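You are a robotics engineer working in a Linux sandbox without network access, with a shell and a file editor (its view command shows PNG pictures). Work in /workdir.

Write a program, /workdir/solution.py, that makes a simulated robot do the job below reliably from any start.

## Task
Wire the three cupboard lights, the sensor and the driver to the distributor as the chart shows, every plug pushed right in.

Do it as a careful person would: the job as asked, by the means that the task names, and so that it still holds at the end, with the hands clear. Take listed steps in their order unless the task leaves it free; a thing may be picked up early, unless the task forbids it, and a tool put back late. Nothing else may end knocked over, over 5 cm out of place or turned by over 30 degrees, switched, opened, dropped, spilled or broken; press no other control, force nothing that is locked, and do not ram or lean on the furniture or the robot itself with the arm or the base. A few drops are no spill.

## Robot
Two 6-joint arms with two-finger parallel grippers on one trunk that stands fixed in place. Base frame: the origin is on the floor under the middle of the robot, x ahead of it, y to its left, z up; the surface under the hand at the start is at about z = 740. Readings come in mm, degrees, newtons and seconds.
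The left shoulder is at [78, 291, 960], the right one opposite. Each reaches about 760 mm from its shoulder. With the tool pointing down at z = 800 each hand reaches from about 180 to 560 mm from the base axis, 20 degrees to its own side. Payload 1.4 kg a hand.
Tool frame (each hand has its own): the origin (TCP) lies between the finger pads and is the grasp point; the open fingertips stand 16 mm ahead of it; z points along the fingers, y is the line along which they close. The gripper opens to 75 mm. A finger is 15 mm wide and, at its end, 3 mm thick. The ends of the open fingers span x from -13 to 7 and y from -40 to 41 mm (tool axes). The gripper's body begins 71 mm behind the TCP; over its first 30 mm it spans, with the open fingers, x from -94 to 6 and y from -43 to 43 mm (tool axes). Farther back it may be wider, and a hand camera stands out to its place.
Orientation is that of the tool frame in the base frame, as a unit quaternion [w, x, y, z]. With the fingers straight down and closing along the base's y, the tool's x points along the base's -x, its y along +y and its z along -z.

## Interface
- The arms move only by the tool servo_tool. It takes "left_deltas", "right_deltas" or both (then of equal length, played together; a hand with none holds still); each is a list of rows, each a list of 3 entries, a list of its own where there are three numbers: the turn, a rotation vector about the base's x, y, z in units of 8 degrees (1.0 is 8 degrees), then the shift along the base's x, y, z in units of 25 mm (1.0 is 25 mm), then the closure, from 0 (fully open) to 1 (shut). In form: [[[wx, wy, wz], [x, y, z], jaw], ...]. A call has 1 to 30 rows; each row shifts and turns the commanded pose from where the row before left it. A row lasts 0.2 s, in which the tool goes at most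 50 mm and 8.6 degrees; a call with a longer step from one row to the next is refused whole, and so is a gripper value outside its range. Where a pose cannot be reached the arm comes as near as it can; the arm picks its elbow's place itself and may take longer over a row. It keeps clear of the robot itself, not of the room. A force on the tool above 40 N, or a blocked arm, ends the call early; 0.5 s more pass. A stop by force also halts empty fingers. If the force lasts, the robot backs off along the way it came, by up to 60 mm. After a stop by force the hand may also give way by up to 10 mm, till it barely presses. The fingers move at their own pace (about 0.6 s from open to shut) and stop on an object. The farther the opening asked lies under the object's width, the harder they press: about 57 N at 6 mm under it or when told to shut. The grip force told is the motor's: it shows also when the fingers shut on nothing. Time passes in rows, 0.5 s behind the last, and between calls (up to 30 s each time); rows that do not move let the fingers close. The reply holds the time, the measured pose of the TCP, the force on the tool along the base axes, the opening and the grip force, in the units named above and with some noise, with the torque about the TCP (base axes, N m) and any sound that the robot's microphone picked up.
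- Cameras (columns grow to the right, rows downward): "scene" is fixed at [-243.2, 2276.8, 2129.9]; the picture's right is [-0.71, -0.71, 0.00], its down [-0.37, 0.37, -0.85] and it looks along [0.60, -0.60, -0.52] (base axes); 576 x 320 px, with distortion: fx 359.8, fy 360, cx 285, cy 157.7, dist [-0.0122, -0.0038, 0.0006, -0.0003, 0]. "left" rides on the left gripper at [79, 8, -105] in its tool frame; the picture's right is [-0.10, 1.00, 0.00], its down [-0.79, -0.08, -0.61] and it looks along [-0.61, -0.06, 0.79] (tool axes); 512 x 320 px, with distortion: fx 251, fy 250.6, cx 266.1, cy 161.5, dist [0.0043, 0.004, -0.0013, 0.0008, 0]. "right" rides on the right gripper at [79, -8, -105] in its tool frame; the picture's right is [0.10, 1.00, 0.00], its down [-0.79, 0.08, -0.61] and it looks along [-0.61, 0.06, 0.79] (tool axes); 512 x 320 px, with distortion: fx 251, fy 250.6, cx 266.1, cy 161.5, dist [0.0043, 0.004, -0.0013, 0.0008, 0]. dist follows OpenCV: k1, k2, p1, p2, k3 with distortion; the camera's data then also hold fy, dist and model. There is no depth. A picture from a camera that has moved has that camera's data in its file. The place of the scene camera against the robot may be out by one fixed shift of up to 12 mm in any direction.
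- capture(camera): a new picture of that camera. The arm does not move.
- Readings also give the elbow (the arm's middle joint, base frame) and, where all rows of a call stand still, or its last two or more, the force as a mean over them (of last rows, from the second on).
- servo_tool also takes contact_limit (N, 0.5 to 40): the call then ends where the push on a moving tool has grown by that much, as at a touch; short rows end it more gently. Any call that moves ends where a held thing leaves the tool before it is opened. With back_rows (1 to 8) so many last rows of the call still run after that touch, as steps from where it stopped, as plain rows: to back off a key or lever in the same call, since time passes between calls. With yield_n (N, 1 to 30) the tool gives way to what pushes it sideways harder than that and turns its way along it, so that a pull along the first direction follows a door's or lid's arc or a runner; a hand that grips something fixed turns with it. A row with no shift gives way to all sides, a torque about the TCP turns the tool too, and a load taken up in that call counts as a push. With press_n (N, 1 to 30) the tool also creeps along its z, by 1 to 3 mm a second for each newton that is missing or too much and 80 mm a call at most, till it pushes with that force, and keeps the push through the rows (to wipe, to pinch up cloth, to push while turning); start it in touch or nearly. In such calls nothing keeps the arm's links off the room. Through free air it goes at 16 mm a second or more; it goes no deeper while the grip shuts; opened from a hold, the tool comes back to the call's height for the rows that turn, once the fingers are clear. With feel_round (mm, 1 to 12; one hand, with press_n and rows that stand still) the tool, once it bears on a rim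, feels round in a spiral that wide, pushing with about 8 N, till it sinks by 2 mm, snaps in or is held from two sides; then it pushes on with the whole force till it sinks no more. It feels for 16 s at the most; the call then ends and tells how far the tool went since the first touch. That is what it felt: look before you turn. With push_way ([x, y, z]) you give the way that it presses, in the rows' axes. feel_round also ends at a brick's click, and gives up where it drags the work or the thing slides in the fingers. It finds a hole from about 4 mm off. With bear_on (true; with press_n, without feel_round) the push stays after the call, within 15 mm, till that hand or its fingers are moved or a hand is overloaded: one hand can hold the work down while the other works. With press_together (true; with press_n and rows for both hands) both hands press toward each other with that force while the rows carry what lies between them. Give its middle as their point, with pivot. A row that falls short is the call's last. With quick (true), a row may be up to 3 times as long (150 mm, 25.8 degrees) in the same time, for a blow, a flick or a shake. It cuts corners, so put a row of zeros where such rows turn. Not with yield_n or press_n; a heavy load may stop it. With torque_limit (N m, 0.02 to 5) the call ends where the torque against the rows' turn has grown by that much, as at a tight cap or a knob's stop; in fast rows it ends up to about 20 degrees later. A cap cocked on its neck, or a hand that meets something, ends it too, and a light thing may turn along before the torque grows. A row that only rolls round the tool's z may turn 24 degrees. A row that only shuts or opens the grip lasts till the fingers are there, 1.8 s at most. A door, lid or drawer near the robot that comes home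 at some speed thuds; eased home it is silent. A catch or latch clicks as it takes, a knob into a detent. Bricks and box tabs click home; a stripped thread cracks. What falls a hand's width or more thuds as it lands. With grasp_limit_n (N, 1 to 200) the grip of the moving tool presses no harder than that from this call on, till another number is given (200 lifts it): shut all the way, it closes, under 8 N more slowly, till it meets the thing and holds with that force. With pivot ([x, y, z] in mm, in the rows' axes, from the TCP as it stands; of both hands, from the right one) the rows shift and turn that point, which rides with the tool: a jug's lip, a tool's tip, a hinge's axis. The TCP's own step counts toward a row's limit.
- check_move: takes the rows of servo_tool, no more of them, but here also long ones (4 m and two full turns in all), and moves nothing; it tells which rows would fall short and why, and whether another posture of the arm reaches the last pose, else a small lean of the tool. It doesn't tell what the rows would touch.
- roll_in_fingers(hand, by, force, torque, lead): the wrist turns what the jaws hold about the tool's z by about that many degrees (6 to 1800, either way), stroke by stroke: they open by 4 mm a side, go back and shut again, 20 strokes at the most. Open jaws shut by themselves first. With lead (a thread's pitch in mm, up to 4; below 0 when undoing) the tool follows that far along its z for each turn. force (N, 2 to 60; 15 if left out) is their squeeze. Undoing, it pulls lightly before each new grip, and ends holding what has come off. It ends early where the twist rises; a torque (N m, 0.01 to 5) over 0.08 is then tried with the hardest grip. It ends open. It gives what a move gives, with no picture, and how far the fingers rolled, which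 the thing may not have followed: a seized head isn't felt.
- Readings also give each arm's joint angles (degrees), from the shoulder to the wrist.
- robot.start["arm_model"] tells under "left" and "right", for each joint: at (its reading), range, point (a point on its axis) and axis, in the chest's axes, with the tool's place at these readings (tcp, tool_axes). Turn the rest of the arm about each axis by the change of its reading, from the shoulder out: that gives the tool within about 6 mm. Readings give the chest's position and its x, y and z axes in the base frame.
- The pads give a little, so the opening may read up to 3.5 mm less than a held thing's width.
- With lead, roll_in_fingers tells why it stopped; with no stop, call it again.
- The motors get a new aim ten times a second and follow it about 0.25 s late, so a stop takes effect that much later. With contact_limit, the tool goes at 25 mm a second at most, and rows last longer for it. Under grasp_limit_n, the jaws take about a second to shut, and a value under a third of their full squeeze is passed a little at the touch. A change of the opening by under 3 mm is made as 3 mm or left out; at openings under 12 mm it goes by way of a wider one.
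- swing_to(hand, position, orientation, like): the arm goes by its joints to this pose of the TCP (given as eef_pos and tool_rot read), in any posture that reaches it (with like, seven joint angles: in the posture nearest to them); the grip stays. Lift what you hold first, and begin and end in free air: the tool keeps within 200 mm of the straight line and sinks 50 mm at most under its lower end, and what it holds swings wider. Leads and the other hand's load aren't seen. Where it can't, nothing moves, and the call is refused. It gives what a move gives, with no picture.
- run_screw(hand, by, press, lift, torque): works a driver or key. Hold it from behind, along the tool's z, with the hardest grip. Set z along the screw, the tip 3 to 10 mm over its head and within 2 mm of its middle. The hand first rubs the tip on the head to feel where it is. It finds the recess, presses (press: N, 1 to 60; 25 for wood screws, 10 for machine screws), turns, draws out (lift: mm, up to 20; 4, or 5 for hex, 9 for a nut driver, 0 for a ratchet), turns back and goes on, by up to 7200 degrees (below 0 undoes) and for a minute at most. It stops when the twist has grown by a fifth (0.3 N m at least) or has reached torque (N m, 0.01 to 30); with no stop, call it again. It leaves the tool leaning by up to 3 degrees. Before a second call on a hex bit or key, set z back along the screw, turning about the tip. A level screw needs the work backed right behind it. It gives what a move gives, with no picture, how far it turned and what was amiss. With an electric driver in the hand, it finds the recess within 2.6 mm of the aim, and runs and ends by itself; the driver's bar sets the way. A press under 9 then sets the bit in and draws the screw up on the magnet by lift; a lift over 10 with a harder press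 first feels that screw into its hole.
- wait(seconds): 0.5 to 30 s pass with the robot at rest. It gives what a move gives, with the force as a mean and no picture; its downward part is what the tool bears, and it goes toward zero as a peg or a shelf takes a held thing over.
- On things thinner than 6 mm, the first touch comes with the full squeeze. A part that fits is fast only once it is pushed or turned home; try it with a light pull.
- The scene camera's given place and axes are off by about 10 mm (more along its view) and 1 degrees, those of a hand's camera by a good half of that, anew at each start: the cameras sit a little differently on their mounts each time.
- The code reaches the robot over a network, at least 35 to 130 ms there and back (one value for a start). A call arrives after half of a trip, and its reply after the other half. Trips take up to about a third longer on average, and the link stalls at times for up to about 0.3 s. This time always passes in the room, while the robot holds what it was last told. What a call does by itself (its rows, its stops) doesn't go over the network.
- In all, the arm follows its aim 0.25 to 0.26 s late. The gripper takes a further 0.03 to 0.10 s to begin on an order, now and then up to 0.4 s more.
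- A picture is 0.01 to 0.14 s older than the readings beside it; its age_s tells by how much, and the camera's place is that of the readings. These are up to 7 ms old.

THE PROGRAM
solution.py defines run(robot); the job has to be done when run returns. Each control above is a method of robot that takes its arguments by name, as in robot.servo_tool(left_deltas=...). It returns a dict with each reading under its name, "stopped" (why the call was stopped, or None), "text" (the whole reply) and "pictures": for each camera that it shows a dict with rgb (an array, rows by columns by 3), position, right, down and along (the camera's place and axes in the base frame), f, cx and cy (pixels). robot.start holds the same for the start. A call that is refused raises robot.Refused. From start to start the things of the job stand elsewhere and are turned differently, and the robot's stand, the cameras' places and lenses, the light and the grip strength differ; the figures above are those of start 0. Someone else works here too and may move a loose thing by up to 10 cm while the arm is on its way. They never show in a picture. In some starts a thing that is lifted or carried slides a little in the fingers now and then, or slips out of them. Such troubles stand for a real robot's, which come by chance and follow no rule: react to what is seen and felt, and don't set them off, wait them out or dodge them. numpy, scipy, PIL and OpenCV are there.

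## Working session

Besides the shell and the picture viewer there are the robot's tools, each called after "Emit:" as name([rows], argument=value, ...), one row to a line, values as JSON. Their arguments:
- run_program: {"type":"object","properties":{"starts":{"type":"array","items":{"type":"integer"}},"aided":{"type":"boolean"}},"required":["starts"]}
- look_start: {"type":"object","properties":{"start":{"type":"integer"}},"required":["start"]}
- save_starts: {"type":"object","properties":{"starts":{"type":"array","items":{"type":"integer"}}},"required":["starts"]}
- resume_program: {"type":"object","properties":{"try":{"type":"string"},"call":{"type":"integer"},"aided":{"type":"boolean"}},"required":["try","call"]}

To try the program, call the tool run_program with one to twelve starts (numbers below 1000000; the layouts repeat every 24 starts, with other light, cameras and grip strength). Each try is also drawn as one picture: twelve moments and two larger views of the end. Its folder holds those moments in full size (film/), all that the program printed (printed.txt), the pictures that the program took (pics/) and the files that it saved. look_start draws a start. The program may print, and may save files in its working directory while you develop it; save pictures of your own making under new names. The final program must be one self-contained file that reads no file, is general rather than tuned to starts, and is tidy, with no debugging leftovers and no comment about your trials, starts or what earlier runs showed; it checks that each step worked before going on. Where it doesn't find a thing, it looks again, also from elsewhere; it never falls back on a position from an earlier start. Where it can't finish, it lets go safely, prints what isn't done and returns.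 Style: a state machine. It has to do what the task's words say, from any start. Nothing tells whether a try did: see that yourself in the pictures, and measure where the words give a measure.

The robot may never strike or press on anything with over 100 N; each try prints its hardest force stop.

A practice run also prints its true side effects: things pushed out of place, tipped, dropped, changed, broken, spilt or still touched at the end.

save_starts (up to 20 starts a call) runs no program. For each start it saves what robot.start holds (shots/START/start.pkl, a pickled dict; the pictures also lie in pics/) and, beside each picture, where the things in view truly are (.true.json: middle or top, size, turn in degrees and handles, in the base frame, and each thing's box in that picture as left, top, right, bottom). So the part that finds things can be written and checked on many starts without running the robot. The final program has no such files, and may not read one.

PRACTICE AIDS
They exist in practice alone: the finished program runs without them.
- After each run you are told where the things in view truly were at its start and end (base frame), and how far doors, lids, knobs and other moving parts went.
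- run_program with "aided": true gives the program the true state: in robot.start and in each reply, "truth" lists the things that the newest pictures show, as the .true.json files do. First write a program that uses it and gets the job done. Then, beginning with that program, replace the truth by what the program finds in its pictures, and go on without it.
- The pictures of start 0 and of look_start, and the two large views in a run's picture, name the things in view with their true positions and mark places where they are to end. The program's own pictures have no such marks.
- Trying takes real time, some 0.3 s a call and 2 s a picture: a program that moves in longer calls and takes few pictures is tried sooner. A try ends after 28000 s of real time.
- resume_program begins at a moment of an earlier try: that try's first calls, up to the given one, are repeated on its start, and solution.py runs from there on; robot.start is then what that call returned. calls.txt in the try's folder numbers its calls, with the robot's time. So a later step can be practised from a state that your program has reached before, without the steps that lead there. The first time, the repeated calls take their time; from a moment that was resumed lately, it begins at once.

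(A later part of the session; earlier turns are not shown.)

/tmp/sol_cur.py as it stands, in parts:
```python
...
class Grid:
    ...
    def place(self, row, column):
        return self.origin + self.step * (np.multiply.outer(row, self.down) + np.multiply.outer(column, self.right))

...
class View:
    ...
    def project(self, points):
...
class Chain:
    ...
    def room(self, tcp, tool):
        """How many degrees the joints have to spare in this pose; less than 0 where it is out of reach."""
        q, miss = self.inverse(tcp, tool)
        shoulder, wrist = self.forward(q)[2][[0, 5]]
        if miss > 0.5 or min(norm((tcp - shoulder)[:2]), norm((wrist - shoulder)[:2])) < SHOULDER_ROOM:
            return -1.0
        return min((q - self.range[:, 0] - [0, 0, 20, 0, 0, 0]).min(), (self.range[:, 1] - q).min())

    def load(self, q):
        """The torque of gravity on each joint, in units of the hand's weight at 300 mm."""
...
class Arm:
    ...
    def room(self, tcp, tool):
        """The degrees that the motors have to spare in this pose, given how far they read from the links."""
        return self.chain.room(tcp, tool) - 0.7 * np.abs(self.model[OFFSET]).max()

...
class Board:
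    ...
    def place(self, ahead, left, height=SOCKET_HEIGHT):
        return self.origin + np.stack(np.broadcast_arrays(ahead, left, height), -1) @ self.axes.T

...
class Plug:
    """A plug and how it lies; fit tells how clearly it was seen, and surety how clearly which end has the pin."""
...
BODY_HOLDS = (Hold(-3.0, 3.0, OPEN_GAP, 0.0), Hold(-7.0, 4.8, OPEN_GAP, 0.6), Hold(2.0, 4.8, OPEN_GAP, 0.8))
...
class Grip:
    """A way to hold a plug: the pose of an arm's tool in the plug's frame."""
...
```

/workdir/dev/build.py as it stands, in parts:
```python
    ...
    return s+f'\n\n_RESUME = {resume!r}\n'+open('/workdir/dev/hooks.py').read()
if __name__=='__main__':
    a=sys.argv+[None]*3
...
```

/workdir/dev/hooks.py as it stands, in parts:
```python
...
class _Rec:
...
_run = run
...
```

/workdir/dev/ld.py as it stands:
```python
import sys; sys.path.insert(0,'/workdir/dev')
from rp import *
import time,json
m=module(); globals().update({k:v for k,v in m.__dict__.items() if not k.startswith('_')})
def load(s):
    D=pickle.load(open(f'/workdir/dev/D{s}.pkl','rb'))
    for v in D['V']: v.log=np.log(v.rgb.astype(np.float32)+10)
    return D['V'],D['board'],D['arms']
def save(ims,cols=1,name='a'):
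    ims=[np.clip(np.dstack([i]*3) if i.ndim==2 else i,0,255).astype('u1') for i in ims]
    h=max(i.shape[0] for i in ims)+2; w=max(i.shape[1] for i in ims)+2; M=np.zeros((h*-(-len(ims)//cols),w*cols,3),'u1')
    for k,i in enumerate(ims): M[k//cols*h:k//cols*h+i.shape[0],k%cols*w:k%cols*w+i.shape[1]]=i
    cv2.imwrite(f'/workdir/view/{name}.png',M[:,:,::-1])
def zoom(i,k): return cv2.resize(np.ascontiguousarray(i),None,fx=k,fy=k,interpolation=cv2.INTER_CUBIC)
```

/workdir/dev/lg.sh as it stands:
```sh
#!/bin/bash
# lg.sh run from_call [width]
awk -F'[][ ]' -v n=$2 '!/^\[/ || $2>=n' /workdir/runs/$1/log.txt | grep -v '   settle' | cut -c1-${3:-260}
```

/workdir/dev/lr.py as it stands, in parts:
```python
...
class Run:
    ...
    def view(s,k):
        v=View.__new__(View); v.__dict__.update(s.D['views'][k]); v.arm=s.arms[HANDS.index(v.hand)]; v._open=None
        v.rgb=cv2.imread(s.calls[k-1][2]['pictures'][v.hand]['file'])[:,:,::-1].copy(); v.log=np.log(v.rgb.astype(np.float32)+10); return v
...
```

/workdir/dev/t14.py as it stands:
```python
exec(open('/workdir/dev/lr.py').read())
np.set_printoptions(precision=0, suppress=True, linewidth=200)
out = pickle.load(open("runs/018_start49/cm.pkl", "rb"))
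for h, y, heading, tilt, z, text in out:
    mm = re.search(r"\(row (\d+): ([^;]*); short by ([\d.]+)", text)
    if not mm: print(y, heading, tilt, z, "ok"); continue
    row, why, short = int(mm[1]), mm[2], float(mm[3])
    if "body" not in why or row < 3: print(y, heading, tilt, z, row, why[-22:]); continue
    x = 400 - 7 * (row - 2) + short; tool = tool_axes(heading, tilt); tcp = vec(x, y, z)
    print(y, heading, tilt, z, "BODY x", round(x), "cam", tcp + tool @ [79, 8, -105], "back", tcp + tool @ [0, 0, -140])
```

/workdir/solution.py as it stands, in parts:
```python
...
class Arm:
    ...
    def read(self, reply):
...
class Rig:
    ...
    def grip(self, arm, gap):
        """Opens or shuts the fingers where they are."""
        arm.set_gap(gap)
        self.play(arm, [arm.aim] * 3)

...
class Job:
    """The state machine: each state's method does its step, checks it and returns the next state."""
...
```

View /workdir/view/b.png

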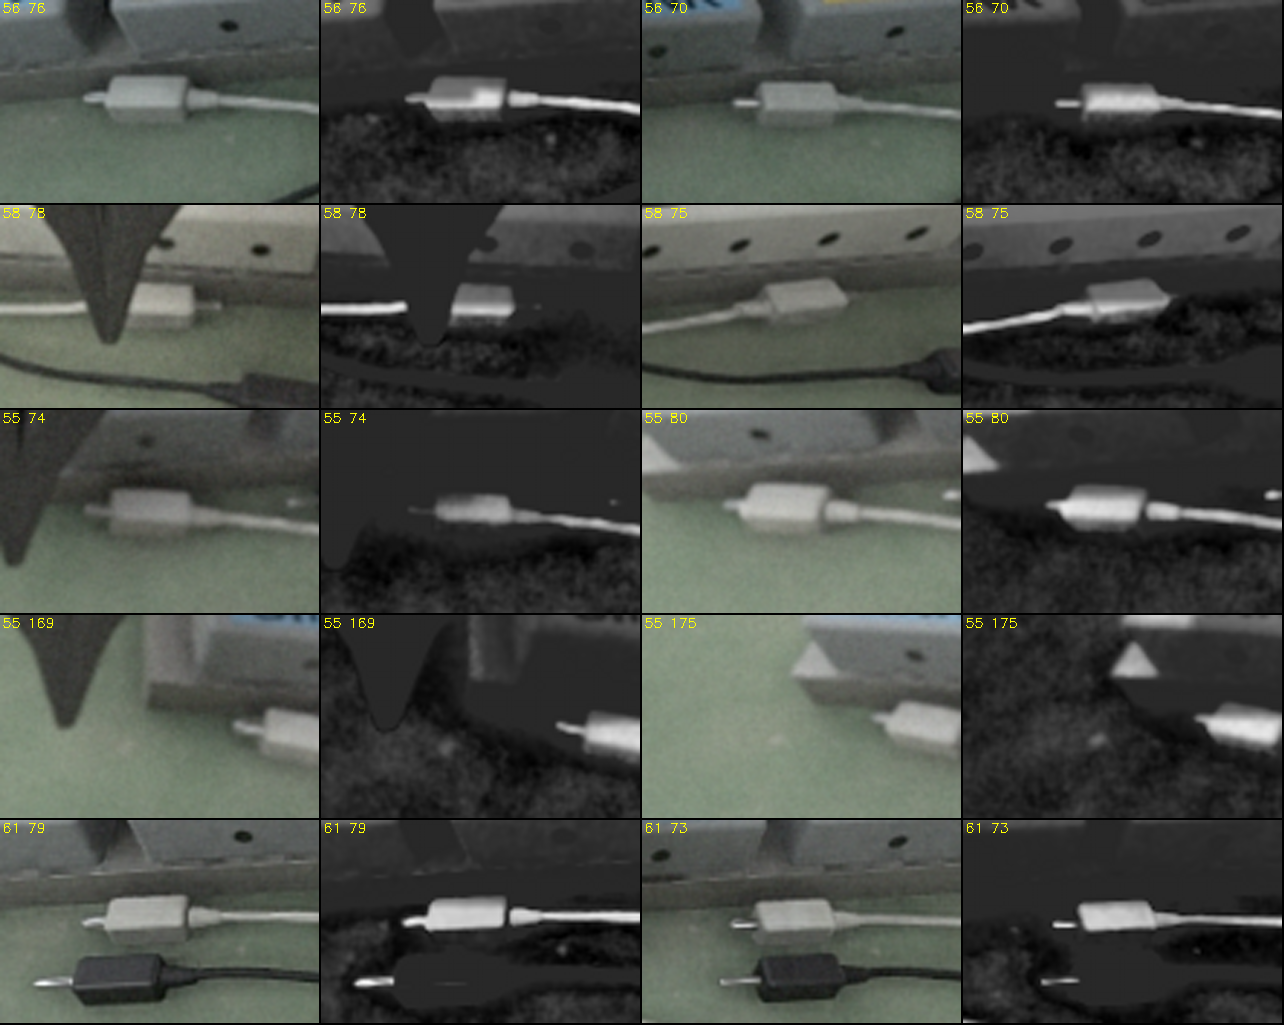

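```bash
cd /workdir && N=2 python3 dev/pu.py 017_start54 017_start60 017_start57 | cut -c1-230; dev/lg.sh 017_start54 640 | grep 'inspect\|scan black\|plan \|offsets' | head -24
```

```text
54 plan white 297.0 left roll0 shut [-0.4  1.  -0.9]
  204 (0.0, 0.0) s1 fed 7.0 1.2 -0.3 | 4:4.3,-0,-1 7:3.7,0,-1 10:-0.5,-0,-0SNAP | -1.4 0.8 -0.0
54 plan white -16.0 left roll0 shut [ 0.1  0.3 -0.7]
  246 (0.0, 0.0) s2 fed 9.5 0.3 -0.5 | 4:8.6,-1,-1 7:8.3,-1,-1 10:7.5,-1,-1 13:6.8,-1,-1 16:6.3,-1,-1 19:2.7,-1,-0SNAP | 0.4 0.9 -0.7
54 plan white 48.0 left roll0 shut [-2.1 -1.   0. ]
  297 (0.0, 0.0) s8 fed 6.7 0.9 -0.2 | 4:5.3,-0,-0 7:5.4,-1,-0 10:5.0,-1,0 13:1.4,-1,0SNAP | -0.1 0.7 -0.5
54 plan white 213.0 left roll0 shut [-0.1  0.4  0.2]
  403 (0.0, 0.0) s2 fed 6.5 1.6 -0.2 | 4:4.6,1,-1 7:4.1,0,-0 10:0.5,-0,0SNAP | -0.3 -0.8 -0.3
54 plan white -48.0 left roll0 shut [0.5 0.2 0.1]
  486 (0.0, 0.0) s5 fed 9.2 2.6 -1.7 | 4:5.7,-0,-0 7:4.9,-0,0 10:0.7,-1,0SNAP | -0.6 -0.1 1.0
54 plan white -223.0 right roll0 shut [0.9 1.  0.3]
  527 (0.0, 0.0) s1 fed 12.2 -1.3 0.0 | 4:10.2,-2,-0 7:9.8,-1,-0 10:9.3,-1,0 13:4.6,-1,1SNAP | 3.9 -1.6 -0.1
54 plan black 80.0 left roll0 shut [-0.  -0.7 -0.1]
  569 (0.0, 0.0) s2 fed 14.7 0.4 -6.9 | 4:14.9,-1,-10 | 13.8 1.8 -10.2
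  581 (0.0, -2.5) s8 fed 14.1 -2.2 -6.1 | 4:14.6,-3,-8 | 13.2 -0.5 -7.4
54 plan black 80.0 left roll0 shut [-0.8  0.3  0.4]
  630 (0.0, 0.0) s4 fed 11.2 0.8 -0.5 | 4:7.7,0,-1 7:7.6,-1,-1 10:6.7,-1,-0 13:6.0,-1,-0 16:3.7,-1,-0 19:1.8,-1,-0SNAP | 0.5 0.3 -0.9
54 plan black 139.0 left roll0 shut [ 0.4  0.1 -0.5]
  679 (0.0, 0.0) s6 fed 13.8 0.8 -0.9 | 4:13.9,1,-1 7:14.5,-1,-1 10:14.5,-1,-1 13:14.4,-1,-1 | 13.0 2.1 -1.4
  694 (0.0, -2.5) s8 fed 13.4 0.8 0.8 | 4:13.4,-0,0 7:13.9,-1,1 10:13.9,-2,1 13:13.9,-2,1 | 12.8 1.0 0.6
54 plan black 139.0 left roll0 shut [-1.2  0.8 -0.8]
  745 (0.0, 0.0) s5 fed 13.9 0.3 -6.6 | 4:13.9,0,-9 | 13.2 1.3 -9.2
  757 (0.0, -2.5) s8 fed 13.4 -0.3 -6.5 | 4:13.8,-1,-7 | 12.9 1.4 -7.1
54 plan black 139.0 left roll0 shut [-0.9  0.8  0.1]
  804 (0.0, 0.0) s4 fed 13.2 -0.6 -6.7 | 4:13.4,-1,-8 | 12.5 1.2 -8.2
54 plan black 139.0 left roll0 shut [ 0.4 -0.4  0.2]
  848 (0.0, 0.0) s1 fed 12.3 -0.1 -6.5 | 4:12.7,-1,-7 | 11.8 -0.0 -7.1
60 plan white -16.0 left roll0 shut [-2.2  0.6 -2.5]
  173 (0.0, 0.0) s2 fed 6.7 1.0 -0.8 | 4:5.1,1,-1 7:4.5,2,-0 10:4.2,2,-0 13:2.9,2,-0 16:-0.0,2,0SNAP | -1.2 0.9 -0.5
60 plan white 297.0 left roll0 shut [-0.6 -0.5 -0.2]
  222 (0.0, 0.0) s8 fed 7.7 0.4 -0.1 | 4:7.2,-0,0 7:7.2,-1,1 !blk 10:9.9,-0,-0 !blk 13:8.5,-1,0 !blk 16:4.7,-1,-0SNAP | 1.0 0.2 0.3
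60 plan white 213.0 left roll0 shut [-0.6  0.8 -0. ]
  266 (0.0, 0.0) s2 fed 7.5 0.3 -2.0 | 4:5.7,-0,-2 7:5.7,-0,-1 10:4.7,0,-1 !blk 13:3.7,0,-2SNAP | 0.1 1.4 -2.0
60 plan white 48.0 left roll0 shut [0.1 1.3 0.9]
  311 (0.0, 0.0) s4 fed 7.6 0.8 -2.2 | 4:5.7,1,-2 7:5.4,1,-2 10:4.8,1,-1 13:3.9,1,-1 16:0.6,1,-1SNAP | 0.1 0.6 -2.5
60 plan white -48.0 left roll0 shut [-0.1  0.4 -0.4]
  387 (0.0, 0.0) s7 fed 7.4 0.7 -0.9 | 4:6.6,1,-1 7:6.3,1,-0 10:5.6,2,-0 13:4.8,2,-0 16:4.2,2,-0 19:1.0,2,-0SNAP | 0.1 0.8 -1.0
60 plan white -223.0 left roll-12 shut [-1.2 -0.   0.2]
  439 (0.0, 0.0) s8 fed 5.5 1.0 -1.4 | 4:3.0,1,-5 | 1.6 0.9 -4.7
60 plan white -223.0 right roll0 shut [-0.8 -1.7 -0.4]
  480 (0.0, 0.0) s0 fed 9.3 0.6 -1.7 | 4:7.1,-0,-1 7:7.3,-2,-0 10:7.1,-3,0 13:5.6,-3,1 16:1.6,-3,1SNAP | 1.2 0.8 -1.5
57 plan white 297.0 left roll0 shut [-0.1 -0.4  0.5]
  173 (0.0, 0.0) s0 fed 12.7 0.4 -6.1 | 4:12.6,-0,-7 | 12.4 0.6 -8.0
  183 (0.0, -2.5) s6 fed 12.2 0.2 -5.1 | 4:12.1,-0,-5 | 12.0 -1.0 -5.5
57 plan white -16.0 left roll0 shut [-0.7 -1.1 -0.8]
  240 (0.0, 0.0) s4 fed 7.6 -0.0 -1.2 | 4:5.5,1,-2 7:4.8,2,-1 10:4.2,3,-1 13:-0.4,3,-1SNAP | -1.2 0.1 -0.9
57 plan white 213.0 left roll0 shut [-0.7  0.1 -0.1]
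  283 (0.0, 0.0) s3 fed 7.1 0.5 -1.6 | 4:4.4,2,-2 7:4.1,1,-1 10:0.2,2,-1SNAP | -0.8 0.9 -2.2
57 plan white 48.0 left roll0 shut [ 0.1 -0.3  0.7]
  325 (0.0, 0.0) s2 fed 9.6 0.5 -1.7 | 4:7.9,1,-2 7:7.7,2,-2 10:7.0,3,-1 13:6.2,3,-1 16:5.5,3,-1 19:5.2,3,-1 22:1.3,3,-2SNAP | 0.6 0.4 -2.0
[657 962s] scan black 1 [([-76.0, 192.0], -12, 1.5, 0.9)]
[657 962s] plan black [-76. 192.] -12 to 139.0 left cost 0.2 z [ 0.5   0.   -0.87]   along -3 roll 0 goal None
[661 969s] inspect [(array([0.45, 0.87, 0.  ]), 1.5, 1.74, 0.8)]
[661 969s] plan black [-75. 193.] -11 to 139.0 left cost 0.2 z [ 0.5   0.   -0.87]   along -3 roll 0 goal None
[671 983s] offsets []
[725 1055s] scan black 1 [([-86.0, 139.0], -2, 1.6, 1.0)]
[725 1055s] plan black [-86. 139.] -2 to 139.0 left cost 0.2 z [ 0.5   0.   -0.87]   along -3 roll 0 goal None
[729 1062s] inspect [(array([ 1.01, -0.47,  0.  ]), 0.0, 1.65, 1.1)]
[729 1062s] plan black [-85. 138.] -2 to 139.0 left cost 0.2 z [ 0.5   0.   -0.87]   along -3 roll 0 goal None
[738 1076s] offsets []
[785 1139s] scan black 1 [([-79.0, 103.0], -23, 1.5, 0.7)]
[785 1139s] plan black [-79. 103.] -23 to 139.0 left cost 0.2 z [ 0.5   0.   -0.87]   along -3 roll 0 goal None
[789 1146s] inspect [(array([0.36, 0.21, 0.  ]), -2.5, 1.61, 0.87)]
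[789 1146s] plan black [-79. 103.] -26 to 139.0 left cost 0.2 z [ 0.5   0.   -0.87]   along -3 roll 0 goal None
[798 1159s] offsets []
[832 1205s] scan black 1 [([-71.0, 140.0], -2, 1.3, 0.4)]
[832 1205s] plan black [-71. 140.] -2 to 139.0 left cost 0.2 z [ 0.5   0.   -0.87]   along -3 roll 0 goal None
[836 1212s] inspect [(array([1.5 , 0.04, 0.  ]), -1.0, 1.49, 0.61)]
[836 1212s] plan black [-70. 141.] -2 to 139.0 left cost 0.2 z [ 0.5   0.   -0.87]   along -3 roll 0 goal None
[845 1225s] offsets []
```

```bash
cd /workdir && cat dev/ih.py; grep offsets runs/017_start54/log.txt | cut -c1-200; python3 dev/ih.py 017_start54; dev/lg.sh 017_start54 735 | head -24 | cut -c1-150
```

```text
exec(open('/workdir/dev/lr.py').read())
out=[]
for n in sys.argv[1:]:
    R=Run(n)
    for g in R.states('INSERT')[:13]:
        v=R.view(g[0]); u,w=v.project(v.tcp+v.tool@vec(0,0,8)); u=int(u); w=int(w)
        im=zoom(255*(v.rgb[w-50:w+40,u-35:u+35][::-1,::-1]/255)**.7,2.6).clip(0,255).astype('u1')
        cv2.putText(im,f'{n[-2:]} {g[0]}',(2,12),0,.45,(255,255,0)); out.append(im)
save(out,9,'b')
[201 298s] offsets [(213.0, array([1.8, 1. ]))]
[242 355s] offsets [(80.0, array([1.1, 0.5])), (48.0, array([1. , 0.6])), (-48.0, array([0.5, 0.8])), (-80.0, array([0.4, 0.8]))]
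[287 425s] offsets [(16.0, array([0.2, 0.6])), (-48.0, array([-0. ,  0.7]))]
[399 587s] offsets []
[479 707s] offsets [(16.0, array([0.6, 0.5])), (-80.0, array([-0.1,  0.6]))]
[524 776s] offsets []
[565 831s] offsets [(16.0, array([0.8, 0.4]))]
[624 915s] offsets [(16.0, array([0.6, 2.4]))]
[671 983s] offsets []
[738 1076s] offsets []
[798 1159s] offsets []
[845 1225s] offsets []
[735 1072s] == INSERT
[738 1076s] offsets []
[745 1084s] probe (0.0, 0.0)
[746 1086s]   fed [13.89  0.28 -6.59] [-5.9  0.4  1.4]
[747 1088s]   push 4.0 [13.92  0.39 -9.38] [-4.2 -0.2  2.6] 
[748 1089s]   eased [13.2   1.33 -9.16] [-1.1 -1.2  3.1] 12.0
[757 1099s] probe (0.0, -2.5)
[758 1101s]   fed [13.39 -0.27 -6.54] [-7.6 -0.2  2.5]
[759 1103s]   push 4.0 [13.84 -1.47 -6.78] [-7.   0.6  4.4] 
[760 1104s]   eased [12.88  1.39 -7.14] [-2.3 -0.8  5. ] 12.0
[761 1105s] TROUBLE INSERT the plug does not go home
[761 1105s] == RECOVER
[768 1119s] == SCAN
[785 1139s] scan white 0 []
[785 1139s] scan black 1 [([-79.0, 103.0], -23, 1.5, 0.7)]
[785 1139s] scan red 1 [([-85.0, -105.0], 41, 1.7, 1.7)]
[785 1139s] == CHOOSE
[785 1139s] margin inf [14. 69. 69. 69. 47. 70. 70. 61. 70.  5. 70. 70. 70. 70. 15.]
[785 1139s] plan black [-79. 103.] -23 to 139.0 left cost 0.2 z [ 0.5   0.   -0.87]   along -3 roll 0 goal None
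[785 1139s] == INSPECT
[789 1146s] inspect [(array([0.36, 0.21, 0.  ]), -2.5, 1.61, 0.87)]
[789 1146s] plan black [-79. 103.] -26 to 139.0 left cost 0.2 z [ 0.5   0.   -0.87]   along -3 roll 0 goal None
[789 1146s] == PICK
[793 1153s] down [-0.97 -0.07 -0.09] [-1.3  0.9  1.9]
```

View /workdir/view/b.png

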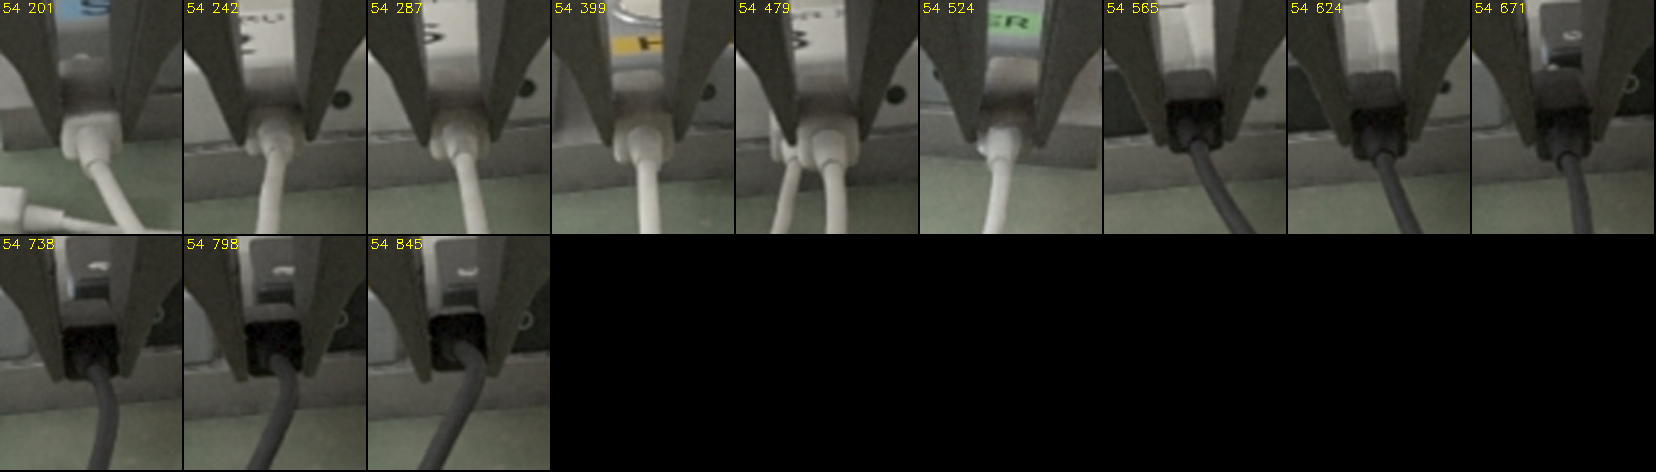

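```bash
cd /workdir
dev/lg.sh 017_start57 400 | grep -v 'push\|margin' | cut -c1-200 | sed -n '8,40p'; dev/lg.sh 017_start60 415 | grep -v 'push\|margin' | cut -c1-200 | head -44;  G=0.8 python3 dev/pic.py 017_start57 0.8 3 450 457 462 464 466; cp view/a.png view/c.png; G=0.8 python3 dev/pic.py 017_start60 0.8 3 427 469 477 485-503
```

```text
[421 621s] inspect [(array([ 0.58, -0.94,  0.  ]), -3.0, 1.56, 0.44)]
[421 621s] plan white [-117.  225.] 84 to -48.0 right cost 0.2 z [ 0.5   0.   -0.87]   along -3 roll 0 goal None
[421 621s] == PICK
[426 628s] down [ 2.99 -1.95  6.56] [-0.5 -0.9  2.5]
[426 628s] TROUBLE PICK something lies under the fingers
[426 628s] == RECOVER
[428 630s] == SCAN
[445 652s] scan white 2 [([-213.0, -237.0], -98, 1.6, 1.4), ([-120.0, 223.0], 86, 1.4, 0.5)]
[445 652s] scan black 2 [([-58.0, 162.0], 6, 1.2, 1.3), ([-54.0, 12.0], 4, 1.2, 1.1)]
[445 652s] scan red 1 [([-77.0, -81.0], 12, 1.7, 1.4)]
[445 652s] == CHOOSE
[445 652s] plan white [-120.  223.] 86 to -48.0 right cost 0.8 z [ 0.5   0.   -0.87]   along -7 roll 0 goal None
[445 652s] == INSPECT
[449 661s] inspect [(array([ 1.6 , -1.39,  0.  ]), 4.0, 1.65, 0.35)]
[449 661s] plan white [-118.  224.] 90 to -48.0 right cost 0.8 z [ 0.5   0.   -0.87]   along -7 roll 0 goal None
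[449 661s] == PICK
[454 668s] down [ 2.22 -1.87  5.35] [-0.4 -1.3  2.4]
[457 672s] shut [ 2.38 -5.3  -0.37] [ 1.48 -1.18 -0.01] 11.9 [0.7 1.3 1.4]
[458 674s] == INSERT
[459 677s]   stopped: stopped in row 13 (right hand): the force on the tool passed its limit at 40 N (the readings are from after th
[459 677s] TROUBLE INSERT the right arm was stopped: stopped in row 13 (right hand): the force on the tool passed its limit at 40 N (the readings are from after the stop); the commanded pose is now th
[459 677s] == RECOVER
[466 688s] == SCAN
[467 690s]   stopped: stopped in row 7 (right hand): the force on the tool passed its limit at 42 N (the readings are from after the
[467 690s] TROUBLE SCAN the right arm was stopped: stopped in row 7 (right hand): the force on the tool passed its limit at 42 N (the readings are from after the stop); the commanded pose is now the m
[467 690s] == RECOVER
[467 690s] == SCAN
[468 691s]   stopped: stopped in row 5 (right hand): the force on the tool passed its limit at 45 N (the readings are from after the
[468 691s] TROUBLE SCAN the right arm was stopped: stopped in row 5 (right hand): the force on the tool passed its limit at 45 N (the readings are from after the stop); the commanded pose is now the m
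[468 691s] == RECOVER
[468 691s] == SCAN
[469 693s]   stopped: stopped in row 5 (right hand): the force on the tool passed its limit at 46 N (the readings are from after the
[469 693s] TROUBLE SCAN the right arm was stopped: stopped in row 5 (right hand): the force on the tool passed its limit at 46 N (the readings are from after the stop); the commanded pose is now the m
[418 648s] inspect [(array([4.32, 2.54, 0.  ]), -1.0, 1.98, 1.53)]
[418 648s] plan white [-210. -198.] -98 to -223.0 left cost 1.8 z [ 0.62  0.   -0.79]   along -3 roll -12 goal None
[418 648s] == PICK
[422 655s] down [0.57 0.81 1.93] [-0.1 -0.5  1.6]
[425 659s] shut [-1.22 -0.04  0.18] [ 0.6  -0.76  0.37] 12.2 [0.2 1.2 1.2]
[426 661s] == INSERT
[429 666s] offsets []
[439 680s] probe (0.0, 0.0)
[440 682s]   fed [ 5.52  1.04 -1.38] [-5.4  6.9  0.1]
[442 684s]   eased [ 1.55  0.93 -4.74] [-2.6  3.9  0.3] 12.2
[443 686s] TROUBLE INSERT the plug does not go home
[443 686s] == RECOVER
[450 700s] == SCAN
[467 723s] scan white 1 [([-76.0, -218.0], -19, 1.8, 1.3)]
[467 723s] scan black 2 [([-121.0, 101.0], 96, 1.0, 1.2)]
[467 723s] scan red 1 [([-79.0, -77.0], -2, 1.3, 1.3)]
[467 723s] == CHOOSE
[467 723s] plan white [ -76. -218.] -19 to -223.0 right cost 0.3 z [ 0.5   0.   -0.87]   along -3 roll 0 goal None
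[467 723s] == INSPECT
[469 726s] inspect [(array([-0.07,  1.34,  0.  ]), 0.0, 2.19, 1.47)]
[469 726s] plan white [ -76. -216.] -19 to -223.0 right cost 0.3 z [ 0.5   0.   -0.87]   along -3 roll 0 goal None
[469 726s] == PICK
[473 733s] down [-0.98 -1.21 -0.31] [0.  0.6 2.2]
[474 735s] shut [-0.76 -1.73 -0.44] [-0.17  0.23 -0.1 ] 12.2 [-0.5 -0.3  2.9]
[475 737s] == INSERT
[478 740s] offsets []
[480 744s] probe (0.0, 0.0)
[481 746s]   fed [ 9.32  0.63 -1.69] [-5.4  0.   2.3]
[487 756s]   eased [ 1.25  0.77 -1.48] [-4.6  0.2  3. ] 12.2
[489 759s] == SCAN
[506 780s] OUT -48.0
[506 780s] scan white 1 []
[506 780s] scan black 2 [([-115.0, 81.0], -123, 0.7, 0.0)]
[506 780s] scan red 1 [([-67.0, -73.0], -2, 1.3, 1.3)]
[506 780s] == CHOOSE
[506 780s] TROUBLE CHOOSE a white plug is not in sight
[506 780s] == RECOVER
[506 780s] == SCAN
[523 802s] scan white 1 []
[523 802s] scan black 2 [([-114.0, 82.0], 70, 1.1, 0.4)]
[523 802s] scan red 1 [([-80.0, -79.0], 0, 1.9, 1.4)]
[523 802s] == CHOOSE
[523 802s] TROUBLE CHOOSE a white plug is not in sight
[523 802s] == RECOVER
```

View /workdir/view/c.png

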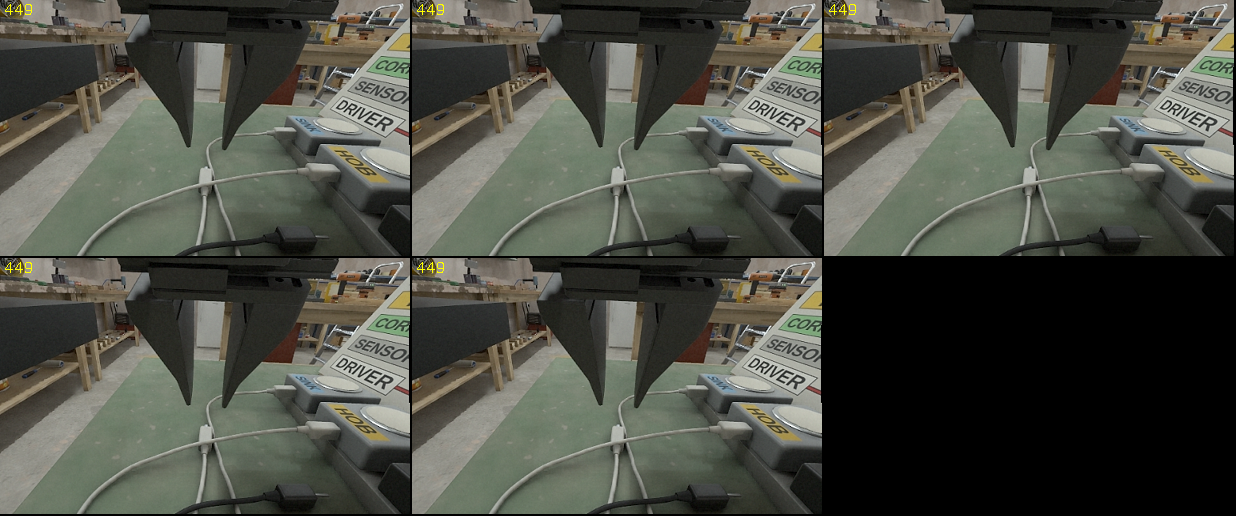

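View /workdir/view/a.png

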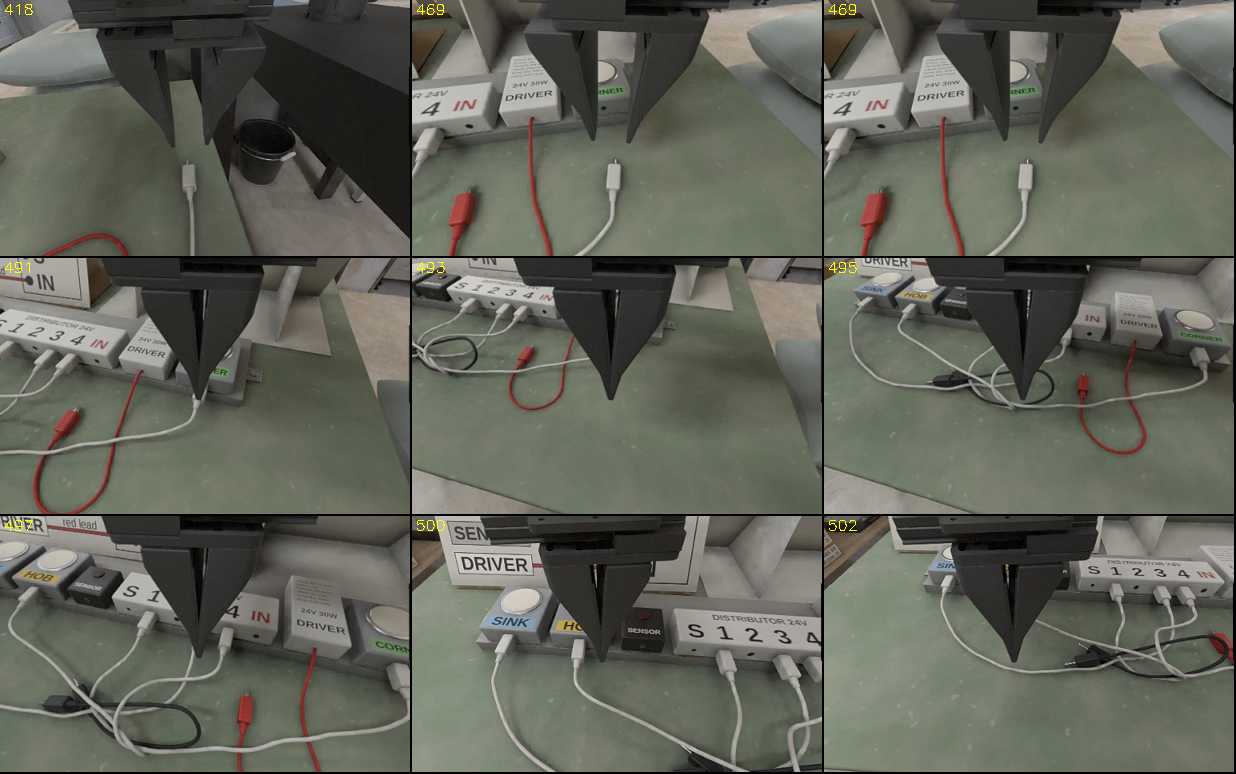

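```bash
cd /workdir
mkdir -p old && cp -r src old/src017 && cat dev/rp.py dev/redo.py dev/t11.py; cat src/a_geometry.py
```

```text
"""replay helpers: load(run) -> fake robot; module(run or None) -> namespace"""
import pickle,glob,sys,os,cv2,numpy as np
sys.path.insert(0,'/workdir/dev')
np.set_printoptions(precision=2,suppress=True,linewidth=220)
class End(BaseException): pass
class Fake:
    class Refused(Exception): pass
    def __init__(s,run,limit=None):
        s.start,s.calls=pickle.load(open(f'{run}/calls.pkl','rb')); s.i=0; s.limit=limit or len(s.calls); s.run=run
        s.pics=sorted([f for f in glob.glob(f'{run}/pics/*.png') if not os.path.basename(f).startswith('000_')],key=lambda f:int(os.path.basename(f).split('_')[0])); s.k=0
    def __getattr__(s,n):
        def f(**k):
            if s.i>=s.limit: raise End()
            name,kw,r=s.calls[s.i]
            if name!=n or set(kw)!=set(k): print('diverged at',s.i,name,n); raise End()
            s.i+=1
            if isinstance(r,str): raise s.Refused(r)
            r=dict(r); r['pictures']={h:dict(p) for h,p in r['pictures'].items()}
            for h,p in r['pictures'].items():
                assert h in s.pics[s.k],(h,s.pics[s.k]); p['rgb']=cv2.imread(s.pics[s.k])[:,:,::-1].copy(); s.k+=1
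            return r
        return f
def module(run=None,extra=None):
    import build,types
    m=types.ModuleType('sol'); sys.modules['sol']=m
    src=open(f'{run}/solution.py').read() if run else build.source(extra if extra else '/workdir/dev/norun.py')
    open('/tmp/sol_cur.py','w').write(src)
    exec(compile(src,'/tmp/sol_cur.py','exec'),m.__dict__); return m
"""redo.py run... : replays an old run with its own code and the new hooks, writes views.pkl"""
import sys,types,os
for run in sys.argv[1:]:
    d='/workdir/runs/'+run; src=open(d+'/solution.py').read(); src=src[:src.index('# ---- development hooks')]+open('/workdir/dev/hooks.py').read()
    m=types.ModuleType('sol'); exec(compile(src,'old','exec'),m.__dict__); m.print=lambda *a:None
    try: m._run(m._Rec(None,(d,10**6)))
    except m._End: print('ended early',len(m._CALLS))
    m._dump_views(d+'/views.pkl')
"""dry: choose() on a recorded scan"""
exec(open('/workdir/dev/lr.py').read())
R=Run(sys.argv[1]); m.note=lambda *a: print(*a)
J=Job.__new__(Job); J.arms=R.arms; J.board=R.board; J.wiring=Wiring(R.board,{297.:'3',213.:'1',-223.:'4'}); J.doubts=0
J.table=Scan([R.view(k) for k in R.states('SCAN')[0]],R.board); J.wiring.update(J.table)
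for lead in J.wiring.leads()[0]: print([(J.wiring.where(e).round().tolist(),s) for e,s in lead])
for i in range(16):
    if J.choose()!=State.INSPECT: break
    if J.plan.goal: J.end.plug=J.plan.goal; J.end.handled+=1
    else: J.end.socket=J.socket
"""Wires three cupboard lights, a sensor and a driver to a distributor, as the chart behind them shows."""

import collections
import enum
import functools
import itertools
import math

import cv2
import numpy as np
from scipy import ndimage, optimize, sparse
from scipy.sparse import csgraph

# ----------------------------------------------------------------------------------------------------------------
# Geometry and pictures (mm; angles in degrees unless they are rotation vectors)
# ----------------------------------------------------------------------------------------------------------------

TABLE = 740.0
UP = np.array([0.0, 0.0, 1.0])
HANDS = ("left", "right")


def vec(*parts):
    return np.hstack(parts).astype(float)


def norm(v, axis=None):
    return np.linalg.norm(v, axis=axis)


def wrap(angle):
    return (angle + 180.0) % 360.0 - 180.0


def heading_of(v):
    return math.degrees(math.atan2(v[1], v[0]))


def level(heading):
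    """The level unit vector with that heading."""
    return np.array([math.cos(math.radians(heading)), math.sin(math.radians(heading)), 0.0])


def skew(v):
    v = np.asarray(v, float)
    m = np.zeros(v.shape[:-1] + (3, 3))
    m[..., 0, 1], m[..., 0, 2], m[..., 1, 2] = -v[..., 2], v[..., 1], -v[..., 0]
    return m - np.swapaxes(m, -1, -2)


def turn(rotvec):
    return cv2.Rodrigues(np.asarray(rotvec, float))[0]


def rotvec_of(rot):
    sine = 0.5 * np.array([rot[2, 1] - rot[1, 2], rot[0, 2] - rot[2, 0], rot[1, 0] - rot[0, 1]])
    if np.trace(rot) > 2.9:
        return sine * (1.0 + sine @ sine / 6.0)
    return cv2.Rodrigues(rot)[0].ravel()


def nearest_rotation(m):
    u, _, vt = np.linalg.svd(np.asarray(m, float))
    return u @ vt


def from_quaternion(q):
    q = np.asarray(q, float) / norm(q)
    k = skew(q[1:])
    return np.eye(3) + 2.0 * q[0] * k + 2.0 * k @ k


def frame(heading, pitch=0.0, roll=0.0):
    """Axes of a thing that points along heading, its nose raised by pitch, its top leaning to the right by roll."""
    heading, pitch, roll = np.radians([heading, pitch, roll])
    return turn([0, 0, heading]) @ turn([0, -pitch, 0]) @ turn([roll, 0, 0])


def tool_axes(heading, tilt=0.0, roll=0.0):
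    """The tool's axes with the camera behind it and the fingers slanting forward from straight down by tilt."""
    return frame(heading, 0.0, roll) @ frame(0.0, tilt) @ np.diag([-1.0, 1.0, -1.0])


def blur(image, sigma):
    return cv2.GaussianBlur(image, (0, 0), sigma)


def masked_blur(image, weight, sigma):
    total = blur(weight, sigma) + 1e-4
    if image.ndim == 3:
        weight, total = weight[..., None], total[..., None]
    return blur(image * weight, sigma) / total


def disc(radius):
    return cv2.getStructuringElement(cv2.MORPH_ELLIPSE, (2 * radius + 1, 2 * radius + 1))


def grow(mask, radius):
    return cv2.dilate(mask.astype(np.uint8), disc(radius)) > 0


def shrink(mask, radius):
    return cv2.erode(mask.astype(np.uint8), disc(radius)) > 0


def lookup(image, u, v):
    """Bilinear samples of an image at any number of places."""
    shape, count = np.shape(u), np.size(u)
    padded = np.zeros((2, -(-count // 1024) * 1024), np.float32)
    padded[0, :count], padded[1, :count] = np.ravel(u), np.ravel(v)
    values = cv2.remap(image, *padded.reshape(2, -1, 1024), cv2.INTER_LINEAR, borderMode=cv2.BORDER_REPLICATE)
    return values.reshape((-1,) + image.shape[2:])[:count].reshape(shape + image.shape[2:])


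class Grid:
    """A raster on a plane: cell [row, column] lies at origin + step * (row * down + column * right)."""

    def __init__(self, origin, down, right, shape, step=1.0):
        self.origin, self.down, self.right = vec(origin), vec(down), vec(right)
        self.shape, self.step = shape, step

    def place(self, row, column):
        return self.origin + self.step * (np.multiply.outer(row, self.down) + np.multiply.outer(column, self.right))

    def points(self):
        return self.place(*np.indices(self.shape))

    def cell(self, points):
        offset = (points - self.origin) / self.step
        return offset @ self.down, offset @ self.right


# The finger as (z, front x, thickness) in the tool frame, from its end to the gripper's body.
FINGER = ((16.0, -5.5, 2.5), (-12.0, -31.0, 7.5), (-36.0, -53.0, 16.0), (-52.0, -80.0, 22.0), (-62.0, -94.0, 22.0))
FINGER_BACK = 6.5
FINGERTIP = np.array([FINGER_BACK, 0.0, FINGER[0][0]])


def finger_slices(gap):
    """The corners of the convex pieces of both fingers and of the gripper's body, in the tool frame."""
    pieces = [np.array([(x, side * (gap / 2 + y), z) for z, front, thick in pair
                        for x in (front, FINGER_BACK) for y in (0.0, thick)])
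              for side in (-1, 1) for pair in zip(FINGER, FINGER[1:])]
    half = max(45.0, gap / 2 + 22.0)
    return pieces + [np.array(list(itertools.product((-94.0, 7.0), (-half, half), (-57.0, -80.0))))]


class View:
    """A picture of a hand's camera with the arm's posture and the best estimate of where the camera was."""

    def __init__(self, picture, arm):
        self.arm, self.gap, self.posture = arm, arm.gap, arm.posture()
        self.rgb = np.ascontiguousarray(picture["rgb"])
        self.log = np.log(self.rgb.astype(np.float32) + 10.0)
        self.lens = np.array([[picture["f"], 0, picture["cx"]], [0, picture.get("fy", picture["f"]), picture["cy"]],
                              [0, 0, 1.0]])
        self.dist = vec(picture.get("dist", np.zeros(5)))
        self.slack = np.zeros(6)
        self.update()

    def update(self):
        """Places the tool and the camera by the arm's model and this picture's own correction."""
        tcp, axes = self.arm.true_pose(self.posture)
        eye, lens_axes = self.arm.camera()
        spin = turn(self.slack[3:])
        self.tool = spin @ axes
        self.eye, self.axes = tcp + axes @ eye + self.slack[:3], self.tool @ lens_axes
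        self.tcp = self.eye - self.tool @ eye
        self._open = None

    def project(self, points):
        local = (points - self.eye) @ self.axes
        depth = np.maximum(local[..., 2], 1.0)
        x, y = np.clip(local[..., 0] / depth, -3, 3), np.clip(local[..., 1] / depth, -3, 3)
        k1, k2, p1, p2, k3 = self.dist
        r2 = np.minimum(x * x + y * y, 2.0)
        radial = 1 + r2 * (k1 + r2 * (k2 + r2 * k3))
        u = self.lens[0, 0] * (x * radial + 2 * p1 * x * y + p2 * (r2 + 2 * x * x)) + self.lens[0, 2]
        v = self.lens[1, 1] * (y * radial + p1 * (r2 + 2 * y * y) + 2 * p2 * x * y) + self.lens[1, 2]
        return np.where(local[..., 2] > 1.0, u, -1e3), v

    def undistort(self, pixels):
        return cv2.undistortPoints(np.reshape(pixels, (-1, 1, 2)).astype(float), self.lens, self.dist).reshape(-1, 2)

    def on_plane(self, pixels, point, normal=UP):
        """Where the rays through these pixels meet a plane."""
        flat = self.undistort(pixels)
        rays = np.c_[flat, np.ones(len(flat))] @ self.axes.T
        return self.eye + rays * (((point - self.eye) @ normal) / (rays @ normal))[:, None]

    def hand_mask(self):
        mask = np.zeros(self.rgb.shape[:2], np.uint8)
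        for piece in finger_slices(self.gap):
            corners = np.column_stack(self.project(self.tcp + piece @ self.tool.T))
            cv2.fillConvexPoly(mask, cv2.convexHull(np.round(corners * 8).astype(np.int32)), 1, shift=3)
        return mask

    def open_mask(self):
        """1 where the picture shows the room and 0 on the hand itself and at the rim."""
        if self._open is None:
            self._open = (~grow(self.hand_mask(), self.arm.hand_margin)).astype(np.float32)
            self._open[[0, -1]] = self._open[:, [0, 1, -1]] = 0.0
        return self._open

    def sample(self, points, image=None):
        """The colours (logarithmic, unless another image is given) at these points and whether they are in view."""
        u, v = self.project(points)
        return lookup(self.log if image is None else image, u, v), lookup(self.open_mask(), u, v) > 0.99


def greenness(log_rgb):
    return log_rgb[..., 1] - 0.5 * (log_rgb[..., 0] + log_rgb[..., 2])
```

```bash
cd /workdir && cat > dev/ihx.py <<'E'
"""ihx.py run... : replays runs with their own code; pickles the in-hand views with their grips to dev/IH_run.pkl"""
import sys,types,os,pickle,numpy as np
for run in sys.argv[1:]:
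    d='/workdir/runs/'+run; src=open(d+'/solution.py').read(); src=src[:src.index('# ---- development hooks')]+open('/workdir/dev/hooks.py').read()
    m=types.ModuleType('sol'); exec(compile(src,'old','exec'),m.__dict__); m.print=lambda *a:None
    out=[]; so=m.Job.socket_offset
    def hook(self,view,*a):
        out.append(dict(call=len(m._CALLS),colour=self.end.colour,socket=self.socket,tcp=self.grip.tcp,tool=self.grip.tool,rgb=view.rgb.copy()))
        return so(self,view,*a)
    m.Job.socket_offset=hook
    try: m._run(m._Rec(None,(d,10**6)))
    except m._End: print('ended early',len(m._CALLS))
    pickle.dump(out,open(f'/workdir/dev/IH_{run}.pkl','wb')); print(run,len(out))
E
(python3 dev/ihx.py 017_start52 017_start54 017_start57 017_start49 017_start61 017_start56 & python3 dev/ihx.py 017_start53 017_start60 016_start26 016_start24 016_start29 ; wait) 2>&1 | tail -20
```

```text
017_start53 6
017_start60 7
016_start26 12
016_start24 14
016_start29 14
017_start52 9
017_start54 12
017_start57 4
017_start49 5
017_start61 5
017_start56 4
```

```bash
cd /workdir && cat > dev/ih2.py <<'E'
exec(open('/workdir/dev/lr.py').read())
import glob
def samples(pattern='*'):
    for f in sorted(glob.glob(f'/workdir/dev/IH_{pattern}.pkl')):
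        R=Run(f.split('IH_')[1][:-4])
        for d in pickle.load(open(f,'rb')):
            v=R.view(d['call']); g=Grip(v.arm,d['tcp'],d['tool'],BODY_HOLDS[0])
            axes=v.tool@g.tool.T; yield R,d,v,g,Plug(d['colour'],v.tcp-axes@g.tcp,axes)
def crop(v,p,k=5,draw=()):
    u,w=map(int,v.project(p.place(-5.0))); off=(u-22,w-28)
    im=zoom(255*(v.rgb[w-28:w+28,u-22:u+22]/255)**.6,k).clip(0,255).astype('u1')
    for q,col in draw:
        for x,z in ((13,6.5),(-13,6.5),(-13,-6.5)):
            for ys in ((-10,-6.5),(6.5,10)):
                a=(np.column_stack(v.project(q.place(np.array([x,x]),np.array(ys),z)))-off+.5)*k-.5; cv2.line(im,np.int32(a[0]*8),np.int32(a[1]*8),col,1,cv2.LINE_AA,3)
    return np.ascontiguousarray(im[::-1,::-1])
if __name__=='__main__':
    out=[]
    for R,d,v,g,p in samples(sys.argv[1]):
        im=crop(v,p,4,[(p,(255,255,0))]); cv2.putText(im,f"{R.name[-2:]} {d['call']}",(2,12),0,.45,(255,255,0)); out.append(im)
    save(out[:32],8,'b')
E
python3 dev/ih2.py '017_start5[2347]'
```

```text
(no output)
```

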